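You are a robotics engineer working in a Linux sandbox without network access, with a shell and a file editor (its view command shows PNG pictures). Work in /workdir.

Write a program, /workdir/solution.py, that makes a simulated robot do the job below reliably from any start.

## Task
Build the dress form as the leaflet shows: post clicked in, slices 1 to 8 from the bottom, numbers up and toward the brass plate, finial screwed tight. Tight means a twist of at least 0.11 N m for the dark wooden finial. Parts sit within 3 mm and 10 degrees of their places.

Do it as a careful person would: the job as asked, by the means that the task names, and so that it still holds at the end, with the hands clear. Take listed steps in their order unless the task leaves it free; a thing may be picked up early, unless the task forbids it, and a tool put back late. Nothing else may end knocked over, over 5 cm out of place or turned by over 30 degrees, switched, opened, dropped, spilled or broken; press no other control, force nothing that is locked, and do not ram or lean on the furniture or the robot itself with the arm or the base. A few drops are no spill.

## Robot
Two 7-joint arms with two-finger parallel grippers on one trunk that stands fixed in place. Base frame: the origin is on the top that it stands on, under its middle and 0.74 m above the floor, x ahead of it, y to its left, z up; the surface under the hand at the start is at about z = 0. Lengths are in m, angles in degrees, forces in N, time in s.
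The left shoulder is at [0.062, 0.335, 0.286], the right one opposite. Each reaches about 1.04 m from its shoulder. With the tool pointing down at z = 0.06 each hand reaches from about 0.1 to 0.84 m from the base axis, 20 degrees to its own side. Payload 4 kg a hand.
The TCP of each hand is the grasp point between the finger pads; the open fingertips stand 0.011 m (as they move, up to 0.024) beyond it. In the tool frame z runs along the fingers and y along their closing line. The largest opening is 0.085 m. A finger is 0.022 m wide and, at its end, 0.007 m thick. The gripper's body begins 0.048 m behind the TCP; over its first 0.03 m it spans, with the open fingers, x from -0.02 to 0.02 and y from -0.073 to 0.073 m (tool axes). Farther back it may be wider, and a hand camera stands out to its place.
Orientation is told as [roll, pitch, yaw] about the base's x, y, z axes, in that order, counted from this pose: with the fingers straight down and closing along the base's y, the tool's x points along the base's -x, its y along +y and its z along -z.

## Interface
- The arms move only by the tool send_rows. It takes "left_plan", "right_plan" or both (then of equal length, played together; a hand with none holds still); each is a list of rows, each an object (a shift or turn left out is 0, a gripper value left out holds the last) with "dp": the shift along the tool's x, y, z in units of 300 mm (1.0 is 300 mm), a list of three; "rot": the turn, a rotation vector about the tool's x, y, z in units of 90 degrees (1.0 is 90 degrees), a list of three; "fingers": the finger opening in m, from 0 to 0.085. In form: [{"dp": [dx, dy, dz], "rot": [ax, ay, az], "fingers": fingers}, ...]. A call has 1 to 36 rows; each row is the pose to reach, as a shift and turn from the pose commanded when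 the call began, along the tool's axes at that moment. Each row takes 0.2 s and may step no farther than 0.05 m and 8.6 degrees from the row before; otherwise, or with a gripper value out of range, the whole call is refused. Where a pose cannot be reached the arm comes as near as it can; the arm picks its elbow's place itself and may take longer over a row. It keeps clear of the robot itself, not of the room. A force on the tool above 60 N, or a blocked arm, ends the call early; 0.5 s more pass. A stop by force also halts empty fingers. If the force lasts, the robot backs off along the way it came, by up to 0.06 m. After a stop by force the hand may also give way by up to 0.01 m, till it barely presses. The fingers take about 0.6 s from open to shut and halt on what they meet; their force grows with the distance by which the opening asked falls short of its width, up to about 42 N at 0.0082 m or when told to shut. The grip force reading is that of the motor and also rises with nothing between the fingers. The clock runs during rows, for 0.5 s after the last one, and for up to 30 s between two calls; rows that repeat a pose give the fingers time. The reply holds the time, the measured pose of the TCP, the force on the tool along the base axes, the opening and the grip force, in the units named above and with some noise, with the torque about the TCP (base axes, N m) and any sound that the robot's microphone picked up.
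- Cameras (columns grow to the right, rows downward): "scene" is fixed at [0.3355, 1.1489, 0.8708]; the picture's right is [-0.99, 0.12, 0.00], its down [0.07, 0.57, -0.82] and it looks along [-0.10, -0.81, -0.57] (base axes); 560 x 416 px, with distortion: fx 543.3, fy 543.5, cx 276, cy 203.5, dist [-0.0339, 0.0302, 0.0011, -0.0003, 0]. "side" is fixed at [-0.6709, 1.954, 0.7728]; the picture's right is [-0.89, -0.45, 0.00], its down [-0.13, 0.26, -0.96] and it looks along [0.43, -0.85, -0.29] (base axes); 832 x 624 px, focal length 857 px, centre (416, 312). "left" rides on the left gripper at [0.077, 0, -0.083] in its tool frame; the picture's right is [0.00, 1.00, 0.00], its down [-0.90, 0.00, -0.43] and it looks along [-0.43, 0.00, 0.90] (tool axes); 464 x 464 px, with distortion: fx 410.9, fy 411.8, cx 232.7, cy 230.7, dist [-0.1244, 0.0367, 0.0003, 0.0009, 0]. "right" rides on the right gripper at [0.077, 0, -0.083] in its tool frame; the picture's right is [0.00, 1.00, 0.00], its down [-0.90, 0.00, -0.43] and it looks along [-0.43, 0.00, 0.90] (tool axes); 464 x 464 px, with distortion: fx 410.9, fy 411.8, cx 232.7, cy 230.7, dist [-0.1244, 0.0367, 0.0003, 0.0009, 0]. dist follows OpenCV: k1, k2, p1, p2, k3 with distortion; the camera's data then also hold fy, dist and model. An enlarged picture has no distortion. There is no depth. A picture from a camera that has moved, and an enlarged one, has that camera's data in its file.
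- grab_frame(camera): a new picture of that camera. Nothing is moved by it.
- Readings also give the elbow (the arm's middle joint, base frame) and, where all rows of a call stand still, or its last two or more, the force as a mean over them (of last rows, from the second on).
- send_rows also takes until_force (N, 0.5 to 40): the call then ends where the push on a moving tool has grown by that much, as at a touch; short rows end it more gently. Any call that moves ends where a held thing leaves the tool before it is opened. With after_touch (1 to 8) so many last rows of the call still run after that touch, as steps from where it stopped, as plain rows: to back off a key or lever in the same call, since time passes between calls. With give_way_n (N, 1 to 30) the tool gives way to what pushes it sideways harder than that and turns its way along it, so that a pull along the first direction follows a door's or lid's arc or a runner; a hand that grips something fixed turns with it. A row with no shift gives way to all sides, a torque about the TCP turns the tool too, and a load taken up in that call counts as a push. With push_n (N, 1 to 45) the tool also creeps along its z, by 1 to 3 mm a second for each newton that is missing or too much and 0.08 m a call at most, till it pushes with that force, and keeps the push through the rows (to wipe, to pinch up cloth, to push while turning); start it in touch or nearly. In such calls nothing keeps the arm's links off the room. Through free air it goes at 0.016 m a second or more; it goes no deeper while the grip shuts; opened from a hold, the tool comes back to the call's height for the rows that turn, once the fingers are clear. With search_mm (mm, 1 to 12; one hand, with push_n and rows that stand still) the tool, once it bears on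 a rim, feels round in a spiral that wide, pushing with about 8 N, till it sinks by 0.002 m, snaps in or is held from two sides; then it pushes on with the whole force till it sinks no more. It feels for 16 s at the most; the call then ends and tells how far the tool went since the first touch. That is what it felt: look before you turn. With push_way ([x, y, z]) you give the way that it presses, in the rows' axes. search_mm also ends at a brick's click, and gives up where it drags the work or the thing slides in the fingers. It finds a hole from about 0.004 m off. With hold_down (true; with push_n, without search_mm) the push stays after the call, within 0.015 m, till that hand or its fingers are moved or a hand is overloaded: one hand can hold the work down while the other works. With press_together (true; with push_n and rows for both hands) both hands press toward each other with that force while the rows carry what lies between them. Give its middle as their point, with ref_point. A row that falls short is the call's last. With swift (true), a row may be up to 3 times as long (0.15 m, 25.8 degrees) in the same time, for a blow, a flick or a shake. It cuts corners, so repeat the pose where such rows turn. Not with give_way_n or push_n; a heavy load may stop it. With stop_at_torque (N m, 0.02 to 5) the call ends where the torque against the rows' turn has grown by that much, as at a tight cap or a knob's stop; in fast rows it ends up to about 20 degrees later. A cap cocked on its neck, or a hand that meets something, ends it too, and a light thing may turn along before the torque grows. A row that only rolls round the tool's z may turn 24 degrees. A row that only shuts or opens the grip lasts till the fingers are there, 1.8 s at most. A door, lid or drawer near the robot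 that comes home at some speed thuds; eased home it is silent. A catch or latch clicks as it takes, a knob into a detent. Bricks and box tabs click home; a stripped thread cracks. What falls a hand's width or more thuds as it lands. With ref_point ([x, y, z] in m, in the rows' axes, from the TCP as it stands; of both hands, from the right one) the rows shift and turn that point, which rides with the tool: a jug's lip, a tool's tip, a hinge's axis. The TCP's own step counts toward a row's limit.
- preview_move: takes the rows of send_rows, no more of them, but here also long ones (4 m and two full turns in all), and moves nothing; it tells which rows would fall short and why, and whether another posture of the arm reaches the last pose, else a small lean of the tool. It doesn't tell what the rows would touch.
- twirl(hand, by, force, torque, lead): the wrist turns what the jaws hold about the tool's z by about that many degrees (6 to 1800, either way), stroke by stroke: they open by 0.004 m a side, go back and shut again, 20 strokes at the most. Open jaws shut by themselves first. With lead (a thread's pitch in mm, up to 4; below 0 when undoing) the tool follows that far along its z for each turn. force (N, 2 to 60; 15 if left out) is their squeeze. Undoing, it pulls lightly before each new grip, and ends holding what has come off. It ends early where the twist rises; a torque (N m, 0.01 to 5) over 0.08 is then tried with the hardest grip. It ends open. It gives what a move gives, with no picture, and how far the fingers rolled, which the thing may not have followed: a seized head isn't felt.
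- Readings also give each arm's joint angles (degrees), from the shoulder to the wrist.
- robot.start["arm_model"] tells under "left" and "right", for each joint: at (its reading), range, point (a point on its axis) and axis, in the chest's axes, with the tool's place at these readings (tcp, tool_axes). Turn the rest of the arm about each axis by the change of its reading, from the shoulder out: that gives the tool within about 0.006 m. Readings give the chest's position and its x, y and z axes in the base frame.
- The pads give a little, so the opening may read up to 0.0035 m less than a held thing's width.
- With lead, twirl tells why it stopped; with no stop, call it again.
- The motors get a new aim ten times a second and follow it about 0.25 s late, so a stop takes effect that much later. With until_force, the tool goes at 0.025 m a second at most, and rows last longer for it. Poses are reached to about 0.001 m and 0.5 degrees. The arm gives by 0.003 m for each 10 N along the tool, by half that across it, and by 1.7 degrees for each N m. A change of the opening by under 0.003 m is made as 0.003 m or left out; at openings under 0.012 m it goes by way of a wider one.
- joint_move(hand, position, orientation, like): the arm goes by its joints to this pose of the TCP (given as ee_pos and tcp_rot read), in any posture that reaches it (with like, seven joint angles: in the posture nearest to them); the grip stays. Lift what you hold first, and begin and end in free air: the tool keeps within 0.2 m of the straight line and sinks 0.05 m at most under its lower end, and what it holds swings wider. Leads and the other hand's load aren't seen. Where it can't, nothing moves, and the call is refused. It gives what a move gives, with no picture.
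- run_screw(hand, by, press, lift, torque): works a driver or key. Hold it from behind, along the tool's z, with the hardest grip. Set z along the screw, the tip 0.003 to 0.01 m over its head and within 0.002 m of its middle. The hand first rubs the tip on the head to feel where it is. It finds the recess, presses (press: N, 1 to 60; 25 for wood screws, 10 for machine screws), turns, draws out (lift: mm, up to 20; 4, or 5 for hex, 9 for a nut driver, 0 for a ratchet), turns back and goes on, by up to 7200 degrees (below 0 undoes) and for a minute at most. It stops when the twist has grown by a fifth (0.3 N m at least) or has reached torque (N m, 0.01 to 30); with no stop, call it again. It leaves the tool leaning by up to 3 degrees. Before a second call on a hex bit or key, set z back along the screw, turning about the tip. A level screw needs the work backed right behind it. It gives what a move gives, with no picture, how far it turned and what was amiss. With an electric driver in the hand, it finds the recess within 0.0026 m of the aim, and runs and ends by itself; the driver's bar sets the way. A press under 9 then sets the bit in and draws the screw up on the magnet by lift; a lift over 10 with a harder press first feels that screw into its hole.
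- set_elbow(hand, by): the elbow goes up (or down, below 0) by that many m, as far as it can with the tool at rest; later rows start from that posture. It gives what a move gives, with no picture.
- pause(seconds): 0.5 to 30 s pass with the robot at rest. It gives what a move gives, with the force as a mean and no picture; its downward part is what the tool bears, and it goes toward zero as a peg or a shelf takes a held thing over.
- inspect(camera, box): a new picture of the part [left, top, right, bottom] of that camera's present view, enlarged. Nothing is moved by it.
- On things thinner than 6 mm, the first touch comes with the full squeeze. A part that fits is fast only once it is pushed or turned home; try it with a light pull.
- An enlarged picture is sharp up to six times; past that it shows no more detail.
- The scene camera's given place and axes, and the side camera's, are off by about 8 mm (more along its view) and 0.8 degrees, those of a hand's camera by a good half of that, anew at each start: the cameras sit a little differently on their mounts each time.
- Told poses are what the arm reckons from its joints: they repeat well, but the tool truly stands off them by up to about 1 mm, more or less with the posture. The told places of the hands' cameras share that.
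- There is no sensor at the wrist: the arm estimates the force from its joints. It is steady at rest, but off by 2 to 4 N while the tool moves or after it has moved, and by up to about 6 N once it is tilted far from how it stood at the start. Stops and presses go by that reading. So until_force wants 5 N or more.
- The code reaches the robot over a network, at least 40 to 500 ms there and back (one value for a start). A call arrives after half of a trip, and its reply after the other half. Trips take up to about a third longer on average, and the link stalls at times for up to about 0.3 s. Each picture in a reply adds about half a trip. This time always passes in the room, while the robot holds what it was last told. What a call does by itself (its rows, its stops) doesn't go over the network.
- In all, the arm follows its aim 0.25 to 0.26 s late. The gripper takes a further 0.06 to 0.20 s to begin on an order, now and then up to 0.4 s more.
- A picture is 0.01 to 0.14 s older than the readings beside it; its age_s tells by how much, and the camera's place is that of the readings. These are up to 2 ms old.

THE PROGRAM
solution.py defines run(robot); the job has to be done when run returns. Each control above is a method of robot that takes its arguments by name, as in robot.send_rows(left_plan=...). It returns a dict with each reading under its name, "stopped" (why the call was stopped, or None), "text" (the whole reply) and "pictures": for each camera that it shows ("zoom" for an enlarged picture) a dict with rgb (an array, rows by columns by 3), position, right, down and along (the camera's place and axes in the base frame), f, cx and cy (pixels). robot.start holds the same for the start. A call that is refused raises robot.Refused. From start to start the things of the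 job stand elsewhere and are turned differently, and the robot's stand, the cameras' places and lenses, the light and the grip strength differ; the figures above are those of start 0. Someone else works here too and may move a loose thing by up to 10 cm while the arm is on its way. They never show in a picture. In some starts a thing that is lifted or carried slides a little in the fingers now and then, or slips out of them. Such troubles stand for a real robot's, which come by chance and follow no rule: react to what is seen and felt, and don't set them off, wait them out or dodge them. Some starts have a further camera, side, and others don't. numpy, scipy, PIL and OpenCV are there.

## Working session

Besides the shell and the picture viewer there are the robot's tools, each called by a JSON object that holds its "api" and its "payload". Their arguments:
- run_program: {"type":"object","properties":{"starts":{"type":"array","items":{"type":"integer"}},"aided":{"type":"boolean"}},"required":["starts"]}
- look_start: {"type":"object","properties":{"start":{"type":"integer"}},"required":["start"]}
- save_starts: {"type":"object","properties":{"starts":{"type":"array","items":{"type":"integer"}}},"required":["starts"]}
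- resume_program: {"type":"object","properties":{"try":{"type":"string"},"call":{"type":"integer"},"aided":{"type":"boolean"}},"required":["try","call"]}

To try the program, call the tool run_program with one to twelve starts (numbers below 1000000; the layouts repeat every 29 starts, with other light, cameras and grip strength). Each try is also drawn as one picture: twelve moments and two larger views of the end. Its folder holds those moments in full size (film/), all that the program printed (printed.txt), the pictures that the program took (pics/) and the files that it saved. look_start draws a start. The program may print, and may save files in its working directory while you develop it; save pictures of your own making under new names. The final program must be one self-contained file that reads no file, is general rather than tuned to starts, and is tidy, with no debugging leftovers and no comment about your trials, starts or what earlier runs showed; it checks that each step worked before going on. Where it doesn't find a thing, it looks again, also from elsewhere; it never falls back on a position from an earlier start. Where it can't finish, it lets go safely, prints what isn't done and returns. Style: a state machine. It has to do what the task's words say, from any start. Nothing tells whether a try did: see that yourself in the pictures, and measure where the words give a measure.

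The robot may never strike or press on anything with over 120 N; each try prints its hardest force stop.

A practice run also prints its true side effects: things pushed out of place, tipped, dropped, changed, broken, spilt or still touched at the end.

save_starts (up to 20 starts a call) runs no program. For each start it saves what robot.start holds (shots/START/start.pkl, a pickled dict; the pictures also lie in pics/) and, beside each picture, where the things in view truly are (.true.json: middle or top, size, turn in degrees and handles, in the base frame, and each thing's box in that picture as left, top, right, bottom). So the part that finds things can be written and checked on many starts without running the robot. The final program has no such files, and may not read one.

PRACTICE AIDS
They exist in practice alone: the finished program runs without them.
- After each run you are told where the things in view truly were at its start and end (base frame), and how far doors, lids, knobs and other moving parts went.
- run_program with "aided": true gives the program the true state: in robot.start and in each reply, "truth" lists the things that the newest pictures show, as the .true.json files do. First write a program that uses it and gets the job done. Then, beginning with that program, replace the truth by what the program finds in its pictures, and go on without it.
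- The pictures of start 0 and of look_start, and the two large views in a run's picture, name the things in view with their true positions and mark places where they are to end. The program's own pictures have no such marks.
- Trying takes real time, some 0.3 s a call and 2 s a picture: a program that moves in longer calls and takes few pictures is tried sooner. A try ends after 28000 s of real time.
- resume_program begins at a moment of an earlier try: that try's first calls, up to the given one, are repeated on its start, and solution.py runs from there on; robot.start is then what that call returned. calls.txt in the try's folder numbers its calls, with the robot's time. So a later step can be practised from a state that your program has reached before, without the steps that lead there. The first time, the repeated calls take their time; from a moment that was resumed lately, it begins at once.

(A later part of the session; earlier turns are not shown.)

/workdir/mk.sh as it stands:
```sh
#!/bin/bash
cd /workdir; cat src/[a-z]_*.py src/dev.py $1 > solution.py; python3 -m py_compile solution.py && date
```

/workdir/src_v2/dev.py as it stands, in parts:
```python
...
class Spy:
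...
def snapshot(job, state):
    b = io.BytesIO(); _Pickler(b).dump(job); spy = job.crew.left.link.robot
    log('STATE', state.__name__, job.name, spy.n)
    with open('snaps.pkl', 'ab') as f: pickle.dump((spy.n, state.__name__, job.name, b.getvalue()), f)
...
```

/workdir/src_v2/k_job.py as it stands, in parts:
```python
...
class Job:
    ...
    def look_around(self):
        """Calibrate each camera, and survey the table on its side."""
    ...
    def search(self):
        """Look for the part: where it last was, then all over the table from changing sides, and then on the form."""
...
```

View /workdir/my/s200.png

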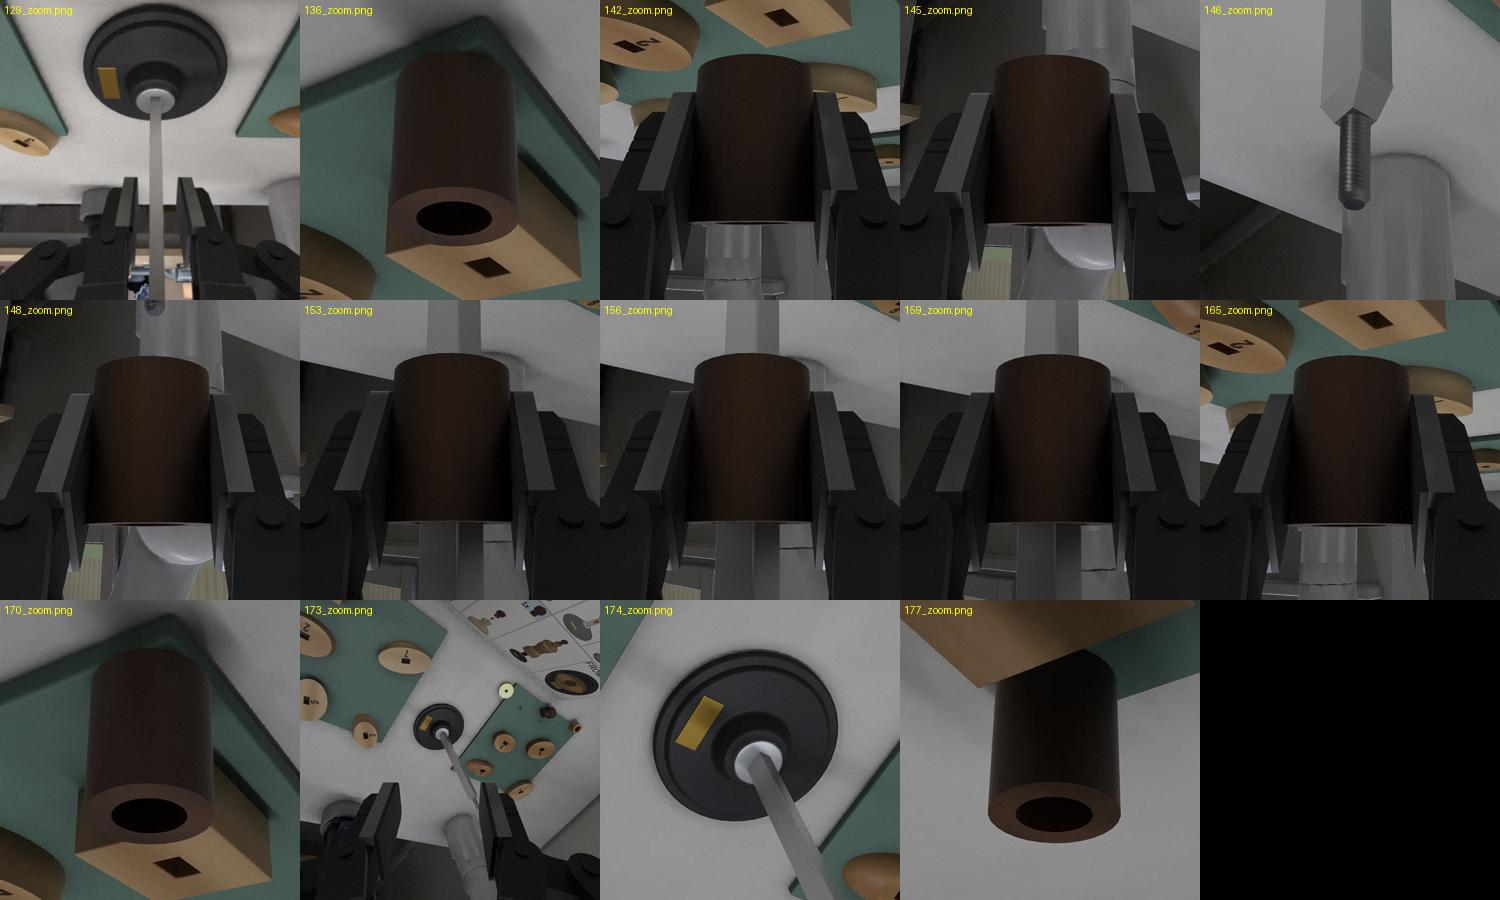

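View /workdir/my/f194.png

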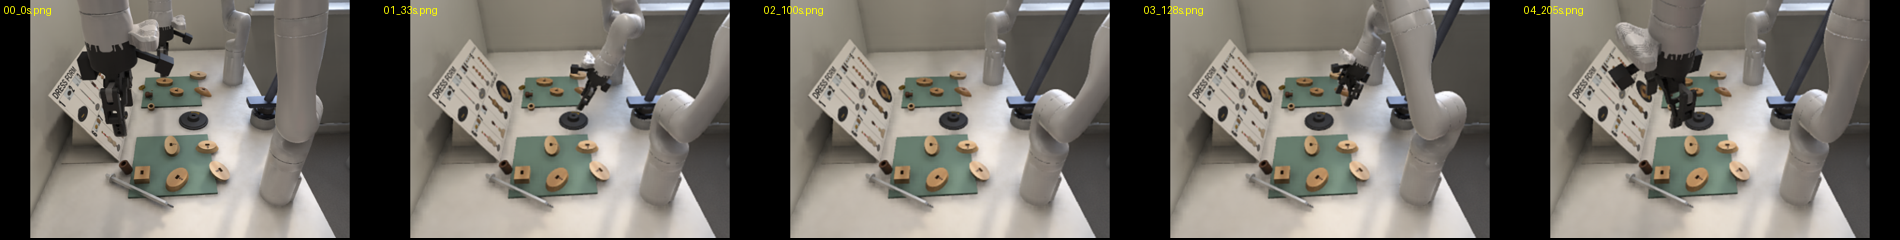

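{"api": "run_program", "payload": {"starts": [204,205,206,207,208,209,210,211,212,213]}}

```text
start 204: the program ran to its end; ended at 997 s after 437 calls; force stops 0; side effects: none; picture: runs/041_start204/film.png
truly, at the start (base frame, m): dress form foot middle [0.329, -0.03, 0.014], turned -100.0 degrees; long dark sleeve middle [0.47, 0.041, 0.015], turned -175.0 degrees; dress form slice middle [0.274, -0.372, 0.017], turned -111.0 degrees; dress form slice middle [0.351, 0.296, 0.017], turned 95.0 degrees; dress form slice middle [0.26, 0.102, 0.017], turned -104.0 degrees; dress form slice middle [0.352, -0.215, 0.017], turned -34.0 degrees; dress form slice middle [0.214, 0.297, 0.014], turned -134.0 degrees; dress form slice middle [0.366, -0.318, 0.017], turned 82.0 degrees; dress form slice middle [0.359, 0.132, 0.017], turned -86.0 degrees; dress form slice middle [0.217, -0.214, 0.015], turned 118.0 degrees; short pale neck middle [0.433, -0.215, 0.017], turned -169.0 degrees; brass neck disc middle [0.487, -0.169, 0.012], turned -83.0 degrees; flat metal post middle [0.465, 0.176, 0.018], turned 0.0 degrees; dark wooden finial middle [0.534, -0.284, 0.013], turned 163.0 degrees; dress form leaflet middle [0.623, -0.03, 0.133], turned -90.0 degrees; finial board middle [0.358, -0.255, 0.009], turned -90.0 degrees
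truly, at the end (base frame, m): dress form foot middle [0.328, -0.03, 0.014], turned -99.0 degrees; long dark sleeve middle [0.328, -0.031, 0.05], turned -54.0 degrees; dress form slice middle [0.33, -0.031, 0.077], turned -98.0 degrees; dress form slice middle [0.329, -0.031, 0.095], turned -98.0 degrees; dress form slice middle [0.329, -0.03, 0.113], turned -98.0 degrees; dress form slice middle [0.327, -0.03, 0.131], turned -98.0 degrees; dress form slice middle [0.325, -0.03, 0.149], turned -98.0 degrees; dress form slice middle [0.325, -0.029, 0.167], turned -98.0 degrees; dress form slice middle [0.326, -0.03, 0.185], turned -98.0 degrees; dress form slice middle [0.329, -0.03, 0.203], turned -99.0 degrees; short pale neck middle [0.329, -0.03, 0.221], turned -166.0 degrees; brass neck disc middle [0.329, -0.031, 0.234], turned -81.0 degrees; flat metal post middle [0.328, -0.03, 0.128], turned -99.0 degrees; dark wooden finial middle [0.328, -0.03, 0.255], turned 51.0 degrees
The dress form is built.

start 205: the program ran to its end; ended at 1189 s after 493 calls; force stops 0; side effects: none; picture: runs/041_start205/film.png
truly, at the start (base frame, m): dress form foot middle [0.299, -0.129, 0.014], turned -88.0 degrees; long dark sleeve middle [0.476, 0.02, 0.026], turned 111.0 degrees; dress form slice middle [0.246, -0.465, 0.017], turned 85.0 degrees; dress form slice middle [0.323, 0.203, 0.017], turned -57.0 degrees; dress form slice middle [0.234, 0.034, 0.017], turned -134.0 degrees; dress form slice middle [0.364, -0.299, 0.017], turned -107.0 degrees; dress form slice middle [0.216, 0.167, 0.014], turned -83.0 degrees; dress form slice middle [0.377, -0.418, 0.017], turned 87.0 degrees; dress form slice middle [0.35, -0.004, 0.017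], turned 36.0 degrees; dress form slice middle [0.266, -0.257, 0.017], turned -127.0 degrees; short pale neck middle [0.443, -0.431, 0.017], turned 56.0 degrees; brass neck disc middle [0.471, -0.348, 0.012], turned -47.0 degrees; flat metal post middle [0.509, 0.235, 0.011], turned 87.0 degrees; dark wooden finial middle [0.453, -0.293, 0.025], turned 83.0 degrees; dress form leaflet middle [0.613, -0.126, 0.133], turned -90.0 degrees; post board middle [0.358, 0.095, 0.016], turned -90.0 degrees
truly, at the end (base frame, m): dress form foot middle [0.298, -0.129, 0.014], turned -89.0 degrees; long dark sleeve middle [0.298, -0.129, 0.05], turned 83.0 degrees; dress form slice middle [0.299, -0.129, 0.077], turned -88.0 degrees; dress form slice middle [0.299, -0.129, 0.095], turned -89.0 degrees; dress form slice middle [0.299, -0.129, 0.113], turned -89.0 degrees; dress form slice middle [0.297, -0.129, 0.131], turned -88.0 degrees; dress form slice middle [0.294, -0.129, 0.149], turned -89.0 degrees; dress form slice middle [0.294, -0.129, 0.167], turned -89.0 degrees; dress form slice middle [0.296, -0.129, 0.185], turned -89.0 degrees; dress form slice middle [0.299, -0.129, 0.203], turned -89.0 degrees; short pale neck middle [0.299, -0.129, 0.221], turned 107.0 degrees; brass neck disc middle [0.299, -0.129, 0.234], turned 24.0 degrees; flat metal post middle [0.298, -0.129, 0.128], turned 91.0 degrees; dark wooden finial middle [0.298, -0.129, 0.255], turned -23.0 degrees
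slice 3: it has shifted too far in the fingers
slice 3: it slipped out of the fingers
The dress form is built.

start 206: the program ran to its end; ended at 1157 s after 488 calls; force stops 0; side effects: none; picture: runs/041_start206/film.png
truly, at the start (base frame, m): dress form foot middle [0.315, -0.22, 0.014], turned -90.0 degrees; long dark sleeve middle [0.503, 0.106, 0.022], turned -36.0 degrees; dress form slice middle [0.225, -0.505, 0.017], turned -34.0 degrees; dress form slice middle [0.361, 0.058, 0.017], turned 90.0 degrees; dress form slice middle [0.245, -0.096, 0.017], turned -36.0 degrees; dress form slice middle [0.332, -0.395, 0.017], turned 13.0 degrees; dress form slice middle [0.268, 0.101, 0.017], turned -92.0 degrees; dress form slice middle [0.366, -0.518, 0.017], turned 82.0 degrees; dress form slice middle [0.359, -0.068, 0.017], turned -86.0 degrees; dress form slice middle [0.218, -0.39, 0.016], turned 30.0 degrees; short pale neck middle [0.47, -0.597, 0.013], turned -64.0 degrees; brass neck disc middle [0.494, -0.441, 0.01], turned -170.0 degrees; flat metal post middle [0.473, 0.006, 0.017], turned 0.0 degrees; dark wooden finial middle [0.515, -0.54, 0.014], turned -52.0 degrees; dress form leaflet middle [0.626, -0.263, 0.133], turned -91.0 degrees; finial board middle [0.358, -0.455, 0.009], turned -90.0 degrees
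truly, at the end (base frame, m): dress form foot middle [0.316, -0.22, 0.014], turned -91.0 degrees; long dark sleeve middle [0.315, -0.219, 0.05], turned -105.0 degrees; dress form slice middle [0.316, -0.219, 0.077], turned -92.0 degrees; dress form slice middle [0.316, -0.22, 0.095], turned -92.0 degrees; dress form slice middle [0.317, -0.219, 0.113], turned -92.0 degrees; dress form slice middle [0.314, -0.219, 0.131], turned -90.0 degrees; dress form slice middle [0.311, -0.22, 0.149], turned -91.0 degrees; dress form slice middle [0.312, -0.22, 0.167], turned -91.0 degrees; dress form slice middle [0.313, -0.22, 0.185], turned -91.0 degrees; dress form slice middle [0.316, -0.219, 0.203], turned -91.0 degrees; short pale neck middle [0.316, -0.219, 0.221], turned -8.0 degrees; brass neck disc middle [0.317, -0.22, 0.234], turned -83.0 degrees; flat metal post middle [0.316, -0.22, 0.128], turned 88.0 degrees; dark wooden finial middle [0.316, -0.22, 0.255], turned 176.0 degrees
The dress form is built.

start 207: the program ran to its end; ended at 958 s after 426 calls; force stops 0; side effects: none; picture: runs/041_start207/film.png
truly, at the start (base frame, m): dress form foot middle [0.322, -0.234, 0.014], turned -66.0 degrees; long dark sleeve middle [0.51, 0.083, 0.015], turned 79.0 degrees; dress form slice middle [0.214, -0.517, 0.015], turned -167.0 degrees; dress form slice middle [0.384, 0.016, 0.017], turned 11.0 degrees; dress form slice middle [0.232, -0.063, 0.017], turned 34.0 degrees; dress form slice middle [0.412, -0.412, 0.017], turned 172.0 degrees; dress form slice middle [0.262, 0.1, 0.017], turned 42.0 degrees; dress form slice middle [0.366, -0.518, 0.017], turned 82.0 degrees; dress form slice middle [0.332, -0.096, 0.017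], turned 88.0 degrees; dress form slice middle [0.235, -0.408, 0.017], turned -33.0 degrees; short pale neck middle [0.475, -0.357, 0.017], turned -90.0 degrees; brass neck disc middle [0.427, -0.598, 0.008], turned -121.0 degrees; flat metal post middle [0.458, 0.133, 0.015], turned -59.0 degrees; dark wooden finial middle [0.479, -0.4, 0.022], turned 65.0 degrees; dress form leaflet middle [0.618, -0.251, 0.133], turned -90.0 degrees; post board middle [0.358, -0.005, 0.016], turned -90.0 degrees
truly, at the end (base frame, m): dress form foot middle [0.322, -0.234, 0.014], turned -68.0 degrees; long dark sleeve middle [0.322, -0.234, 0.05], turned 150.0 degrees; dress form slice middle [0.323, -0.233, 0.077], turned -67.0 degrees; dress form slice middle [0.323, -0.234, 0.095], turned -68.0 degrees; dress form slice middle [0.323, -0.232, 0.113], turned -68.0 degrees; dress form slice middle [0.32, -0.234, 0.131], turned -69.0 degrees; dress form slice middle [0.318, -0.235, 0.149], turned -67.0 degrees; dress form slice middle [0.319, -0.235, 0.167], turned -69.0 degrees; dress form slice middle [0.319, -0.235, 0.185], turned -68.0 degrees; dress form slice middle [0.322, -0.233, 0.203], turned -69.0 degrees; short pale neck middle [0.323, -0.233, 0.221], turned -98.0 degrees; brass neck disc middle [0.323, -0.233, 0.234], turned -61.0 degrees; flat metal post middle [0.322, -0.234, 0.128], turned 112.0 degrees; dark wooden finial middle [0.322, -0.234, 0.255], turned 70.0 degrees
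finial: it does not lie where it did
The dress form is built.

start 208: the program ran to its end; ended at 1461 s after 629 calls; force stops 0; side effects: none; picture: runs/041_start208/film.png
truly, at the start (base frame, m): dress form foot middle [0.235, 0.016, 0.014], turned 15.0 degrees; long dark sleeve middle [0.491, 0.154, 0.026], turned -90.0 degrees; dress form slice middle [0.271, -0.267, 0.017], turned -90.0 degrees; dress form slice middle [0.368, 0.307, 0.017], turned 92.0 degrees; dress form slice middle [0.248, 0.186, 0.017], turned -163.0 degrees; dress form slice middle [0.412, -0.124, 0.017], turned -87.0 degrees; dress form slice middle [0.27, 0.346, 0.017], turned 110.0 degrees; dress form slice middle [0.378, -0.284, 0.017], turned 38.0 degrees; dress form slice middle [0.384, 0.197, 0.017], turned -112.0 degrees; dress form slice middle [0.248, -0.128, 0.017], turned 41.0 degrees; short pale neck middle [0.499, -0.277, 0.013], turned 162.0 degrees; brass neck disc middle [0.448, -0.205, 0.012], turned 90.0 degrees; flat metal post middle [0.447, 0.362, 0.015], turned 162.0 degrees; dark wooden finial middle [0.497, -0.168, 0.015], turned 1.0 degrees; dress form leaflet middle [0.628, 0.01, 0.133], turned -90.0 degrees; post board middle [0.367, 0.244, 0.016], turned -88.0 degrees
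truly, at the end (base frame, m): dress form foot middle [0.235, 0.016, 0.014], turned 14.0 degrees; long dark sleeve middle [0.234, 0.017, 0.05], turned 40.0 degrees; dress form slice middle [0.235, 0.017, 0.077], turned 14.0 degrees; dress form slice middle [0.235, 0.017, 0.095], turned 14.0 degrees; dress form slice middle [0.235, 0.017, 0.113], turned 14.0 degrees; dress form slice middle [0.235, 0.015, 0.131], turned 14.0 degrees; dress form slice middle [0.236, 0.012, 0.149], turned 12.0 degrees; dress form slice middle [0.236, 0.012, 0.166], turned 14.0 degrees; dress form slice middle [0.236, 0.013, 0.184], turned 13.0 degrees; dress form slice middle [0.235, 0.016, 0.202], turned 12.0 degrees; short pale neck middle [0.234, 0.017, 0.22], turned -104.0 degrees; brass neck disc middle [0.234, 0.017, 0.233], turned 41.0 degrees; flat metal post middle [0.235, 0.016, 0.128], turned 14.0 degrees; dark wooden finial middle [0.235, 0.016, 0.254], turned 3.0 degrees
sleeve: the right arm was stopped on its way: stopped (right hand): the held thing left the tool; the commanded pose is now the measured one
slice 3: the right arm was stopped on its way: stopped (right hand): the held thing left the tool; the commanded pose is now the measured one
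slice 4: the right arm was stopped on its way: stopped (right hand): the held thing left the tool; the commanded pose is now the measured one
slice 8: it slipped out of the fingers
The dress form is built.

start 209: the program ran to its end; ended at 1591 s after 631 calls; force stops 0; side effects: none; picture: runs/041_start209/film.png
truly, at the start (base frame, m): dress form foot middle [0.291, -0.233, 0.014], turned -77.0 degrees; long dark sleeve middle [0.476, -0.081, 0.026], turned -151.0 degrees; dress form slice middle [0.231, -0.533, 0.017], turned 17.0 degrees; dress form slice middle [0.331, 0.089, 0.017], turned -86.0 degrees; dress form slice middle [0.271, -0.067, 0.017], turned -82.0 degrees; dress form slice middle [0.334, -0.387, 0.017], turned 100.0 degrees; dress form slice middle [0.214, 0.044, 0.014], turned 105.0 degrees; dress form slice middle [0.352, -0.484, 0.017], turned -107.0 degrees; dress form slice middle [0.361, -0.077, 0.017], turned -98.0 degrees; dress form slice middle [0.242, -0.403, 0.017], turned 160.0 degrees; short pale neck middle [0.491, -0.59, 0.014], turned 48.0 degrees; brass neck disc middle [0.485, -0.427, 0.012], turned 152.0 degrees; flat metal post middle [0.469, 0.09, 0.015], turned 69.0 degrees; dark wooden finial middle [0.473, -0.339, 0.022], turned -139.0 degrees; post board middle [0.358, -0.005, 0.016], turned -90.0 degrees; finial board middle [0.358, -0.455, 0.009], turned -90.0 degrees
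truly, at the end (base frame, m): dress form foot middle [0.291, -0.233, 0.014], turned -76.0 degrees; long dark sleeve middle [0.29, -0.234, 0.05], turned 174.0 degrees; dress form slice middle [0.291, -0.232, 0.077], turned -76.0 degrees; dress form slice middle [0.292, -0.233, 0.095], turned -76.0 degrees; dress form slice middle [0.292, -0.233, 0.113], turned -76.0 degrees; dress form slice middle [0.289, -0.233, 0.131], turned -77.0 degrees; dress form slice middle [0.287, -0.234, 0.149], turned -76.0 degrees; dress form slice middle [0.287, -0.235, 0.167], turned -75.0 degrees; dress form slice middle [0.288, -0.234, 0.185], turned -76.0 degrees; dress form slice middle [0.291, -0.234, 0.203], turned -76.0 degrees; short pale neck middle [0.291, -0.234, 0.221], turned 67.0 degrees; brass neck disc middle [0.291, -0.234, 0.234], turned -124.0 degrees; flat metal post middle [0.291, -0.233, 0.128], turned 104.0 degrees; dark wooden finial middle [0.291, -0.233, 0.255], turned 91.0 degrees
post: it slipped out of the fingers
slice 3: it is not seen on its seat
slice 3: there is no way to take it
slice 3: it does not lie where it did
slice 5: the left arm was stopped on its way: stopped (left hand): the held thing left the tool; the commanded pose is now the measured one
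slice 8: the right arm was stopped on its way: stopped (right hand): the held thing left the tool; the commanded pose is now the measured one
slice 8: there is no way to take it
The dress form is built.

start 210: the program ran to its end; ended at 1089 s after 514 calls; force stops 0; side effects: none; picture: runs/041_start210/film.png
truly, at the start (base frame, m): dress form foot middle [0.307, -0.132, 0.014], turned -97.0 degrees; long dark sleeve middle [0.476, -0.018, 0.026], turned 19.0 degrees; dress form slice middle [0.261, -0.455, 0.017], turned 85.0 degrees; dress form slice middle [0.361, 0.158, 0.017], turned 90.0 degrees; dress form slice middle [0.282, 0.044, 0.017], turned -32.0 degrees; dress form slice middle [0.385, -0.282, 0.017], turned 65.0 degrees; dress form slice middle [0.262, 0.175, 0.017], turned -122.0 degrees; dress form slice middle [0.358, -0.396, 0.017], turned -157.0 degrees; dress form slice middle [0.396, 0.034, 0.017], turned -58.0 degrees; dress form slice middle [0.27, -0.292, 0.017], turned -84.0 degrees; short pale neck middle [0.452, -0.373, 0.017], turned -31.0 degrees; brass neck disc middle [0.501, -0.49, 0.008], turned -92.0 degrees; flat metal post middle [0.448, 0.214, 0.015], turned 98.0 degrees; dark wooden finial middle [0.485, -0.288, 0.022], turned 147.0 degrees; post board middle [0.358, 0.095, 0.016], turned -90.0 degrees; dress form leaflet middle [0.623, -0.13, 0.133], turned -90.0 degrees
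truly, at the end (base frame, m): dress form foot middle [0.307, -0.132, 0.014], turned -97.0 degrees; long dark sleeve middle [0.307, -0.133, 0.05], turned -4.0 degrees; dress form slice middle [0.308, -0.133, 0.077], turned -97.0 degrees; dress form slice middle [0.308, -0.133, 0.095], turned -96.0 degrees; dress form slice middle [0.308, -0.132, 0.113], turned -97.0 degrees; dress form slice middle [0.305, -0.132, 0.131], turned -97.0 degrees; dress form slice middle [0.303, -0.132, 0.149], turned -98.0 degrees; dress form slice middle [0.303, -0.132, 0.167], turned -96.0 degrees; dress form slice middle [0.304, -0.132, 0.185], turned -97.0 degrees; dress form slice middle [0.307, -0.132, 0.203], turned -97.0 degrees; short pale neck middle [0.307, -0.132, 0.221], turned -8.0 degrees; brass neck disc middle [0.307, -0.132, 0.234], turned 10.0 degrees; flat metal post middle [0.307, -0.132, 0.128], turned 83.0 degrees; dark wooden finial middle [0.307, -0.132, 0.255], turned -26.0 degrees
slice 4: the right arm was stopped on its way: stopped (right hand): the held thing left the tool; the commanded pose is now the measured one
slice 4: there is no way to take it
slice 6: the right arm was stopped on its way: stopped (right hand): the held thing left the tool; the commanded pose is now the measured one
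The dress form is built.

start 211: the program ran to its end; ended at 4151 s after 1276 calls; force stops 0; side effects: none; picture: runs/041_start211/film.png
truly, at the start (base frame, m): dress form foot middle [0.278, 0.067, 0.014], turned 178.0 degrees; long dark sleeve middle [0.451, 0.191, 0.026], turned -51.0 degrees; dress form slice middle [0.273, -0.262, 0.017], turned 155.0 degrees; dress form slice middle [0.387, 0.397, 0.017], turned -86.0 degrees; dress form slice middle [0.243, 0.267, 0.017], turned -127.0 degrees; dress form slice middle [0.336, -0.059, 0.017], turned -137.0 degrees; dress form slice middle [0.217, 0.399, 0.015], turned 6.0 degrees; dress form slice middle [0.362, -0.176, 0.017], turned 180.0 degrees; dress form slice middle [0.37, 0.265, 0.017], turned -178.0 degrees; dress form slice middle [0.22, -0.139, 0.015], turned 78.0 degrees; short pale neck middle [0.446, -0.179, 0.017], turned -162.0 degrees; brass neck disc middle [0.417, -0.291, 0.01], turned -4.0 degrees; flat metal post middle [0.509, 0.451, 0.01], turned 10.0 degrees; dark wooden finial middle [0.46, -0.089, 0.022], turned 43.0 degrees; dress form leaflet middle [0.629, 0.09, 0.133], turned -90.0 degrees; finial board middle [0.358, -0.155, 0.009], turned -90.0 degrees
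truly, at the end (base frame, m): dress form foot middle [0.278, 0.067, 0.014], turned 178.0 degrees; long dark sleeve middle [0.451, 0.191, 0.026], turned -51.0 degrees; dress form slice middle [0.273, -0.262, 0.017], turned 155.0 degrees; dress form slice middle [0.387, 0.397, 0.017], turned -86.0 degrees; dress form slice middle [0.243, 0.267, 0.017], turned -127.0 degrees; dress form slice middle [0.336, -0.059, 0.017], turned -137.0 degrees; dress form slice middle [0.217, 0.399, 0.015], turned 6.0 degrees; dress form slice middle [0.362, -0.176, 0.017], turned 180.0 degrees; dress form slice middle [0.37, 0.265, 0.017], turned -178.0 degrees; dress form slice middle [0.22, -0.139, 0.015], turned 78.0 degrees; short pale neck middle [0.446, -0.179, 0.017], turned -162.0 degrees; brass neck disc middle [0.417, -0.291, 0.01], turned -4.0 degrees; flat metal post middle [0.509, 0.451, 0.01], turned 10.0 degrees; dark wooden finial middle [0.46, -0.089, 0.022], turned 43.0 degrees
post: it was not found
post: it was not found
post: it was not found
post: it was not found
post: it was not found
post: it was not found
post: it was not found
post: it was not found
post: it was not found
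post: it was not found
post: it was not found
post: it was not found
Not done: post, sleeve, slice 1, slice 2, slice 3, slice 4, slice 5, slice 6, slice 7, slice 8, neck, disc, finial, tightening the finial

start 212: the program ran to its end; ended at 1187 s after 483 calls; force stops 0; side effects: none; picture: runs/041_start212/film.png
truly, at the start (base frame, m): dress form foot middle [0.29, -0.213, 0.014], turned -88.0 degrees; long dark sleeve middle [0.45, -0.008, 0.026], turned -54.0 degrees; dress form slice middle [0.25, -0.545, 0.017], turned -43.0 degrees; dress form slice middle [0.362, 0.112, 0.017], turned -11.0 degrees; dress form slice middle [0.229, -0.045, 0.017], turned 143.0 degrees; dress form slice middle [0.38, -0.37, 0.017], turned 67.0 degrees; dress form slice middle [0.239, 0.106, 0.017], turned -157.0 degrees; dress form slice middle [0.381, -0.505, 0.017], turned 29.0 degrees; dress form slice middle [0.36, -0.08, 0.017], turned -107.0 degrees; dress form slice middle [0.226, -0.408, 0.015], turned -63.0 degrees; short pale neck middle [0.463, -0.579, 0.017], turned -124.0 degrees; brass neck disc middle [0.493, -0.487, 0.012], turned 34.0 degrees; flat metal post middle [0.467, 0.131, 0.015], turned 92.0 degrees; dark wooden finial middle [0.462, -0.349, 0.022], turned 160.0 degrees; dress form leaflet middle [0.62, -0.225, 0.133], turned -87.0 degrees; finial board middle [0.369, -0.465, 0.009], turned -90.0 degrees
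truly, at the end (base frame, m): dress form foot middle [0.29, -0.213, 0.014], turned -89.0 degrees; long dark sleeve middle [0.29, -0.212, 0.05], turned -123.0 degrees; dress form slice middle [0.291, -0.212, 0.077], turned -89.0 degrees; dress form slice middle [0.292, -0.213, 0.095], turned -88.0 degrees; dress form slice middle [0.292, -0.213, 0.113], turned -89.0 degrees; dress form slice middle [0.289, -0.213, 0.131], turned -88.0 degrees; dress form slice middle [0.286, -0.213, 0.149], turned -89.0 degrees; dress form slice middle [0.286, -0.213, 0.167], turned -88.0 degrees; dress form slice middle [0.287, -0.213, 0.185], turned -89.0 degrees; dress form slice middle [0.291, -0.212, 0.203], turned -89.0 degrees; short pale neck middle [0.29, -0.212, 0.221], turned -54.0 degrees; brass neck disc middle [0.29, -0.213, 0.234], turned 106.0 degrees; flat metal post middle [0.29, -0.213, 0.128], turned 91.0 degrees; dark wooden finial middle [0.29, -0.213, 0.255], turned -5.0 degrees
post: it slipped out of the fingers
post: it slipped out of the fingers
slice 4: the fingers did not get hold of it
finial: it does not lie where it did
The dress form is built.

start 213: the program ran to its end; ended at 1040 s after 448 calls; force stops 0; side effects: none; picture: runs/041_start213/film.png
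truly, at the start (base frame, m): dress form foot middle [0.25, -0.008, 0.014], turned -1.0 degrees; long dark sleeve middle [0.461, 0.08, 0.026], turned 62.0 degrees; dress form slice middle [0.265, -0.38, 0.017], turned -112.0 degrees; dress form slice middle [0.36, 0.26, 0.017], turned 91.0 degrees; dress form slice middle [0.272, 0.134, 0.017], turned -81.0 degrees; dress form slice middle [0.359, -0.211, 0.017], turned -62.0 degrees; dress form slice middle [0.236, 0.251, 0.017], turned 171.0 degrees; dress form slice middle [0.367, -0.31, 0.017], turned -178.0 degrees; dress form slice middle [0.369, 0.106, 0.017], turned 87.0 degrees; dress form slice middle [0.218, -0.229, 0.016], turned -5.0 degrees; short pale neck middle [0.471, -0.337, 0.017], turned 146.0 degrees; brass neck disc middle [0.456, -0.224, 0.012], turned -7.0 degrees; flat metal post middle [0.439, 0.189, 0.019], turned 117.0 degrees; dark wooden finial middle [0.539, -0.496, 0.014], turned -51.0 degrees; dress form leaflet middle [0.627, -0.086, 0.133], turned -91.0 degrees; post board middle [0.358, 0.198, 0.016], turned -89.0 degrees
truly, at the end (base frame, m): dress form foot middle [0.25, -0.008, 0.014], turned -1.0 degrees; long dark sleeve middle [0.25, -0.008, 0.05], turned -81.0 degrees; dress form slice middle [0.249, -0.007, 0.077], turned -2.0 degrees; dress form slice middle [0.249, -0.007, 0.095], turned -2.0 degrees; dress form slice middle [0.249, -0.007, 0.113], turned -1.0 degrees; dress form slice middle [0.249, -0.009, 0.131], turned -2.0 degrees; dress form slice middle [0.25, -0.012, 0.149], turned -3.0 degrees; dress form slice middle [0.249, -0.012, 0.167], turned -2.0 degrees; dress form slice middle [0.249, -0.011, 0.185], turned -3.0 degrees; dress form slice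 middle [0.25, -0.009, 0.203], turned -2.0 degrees; short pale neck middle [0.25, -0.007, 0.221], turned -96.0 degrees; brass neck disc middle [0.25, -0.008, 0.234], turned -12.0 degrees; flat metal post middle [0.25, -0.008, 0.128], turned -2.0 degrees; dark wooden finial middle [0.25, -0.008, 0.255], turned -48.0 degrees
finial: it does not lie where it did
The dress form is built.
```

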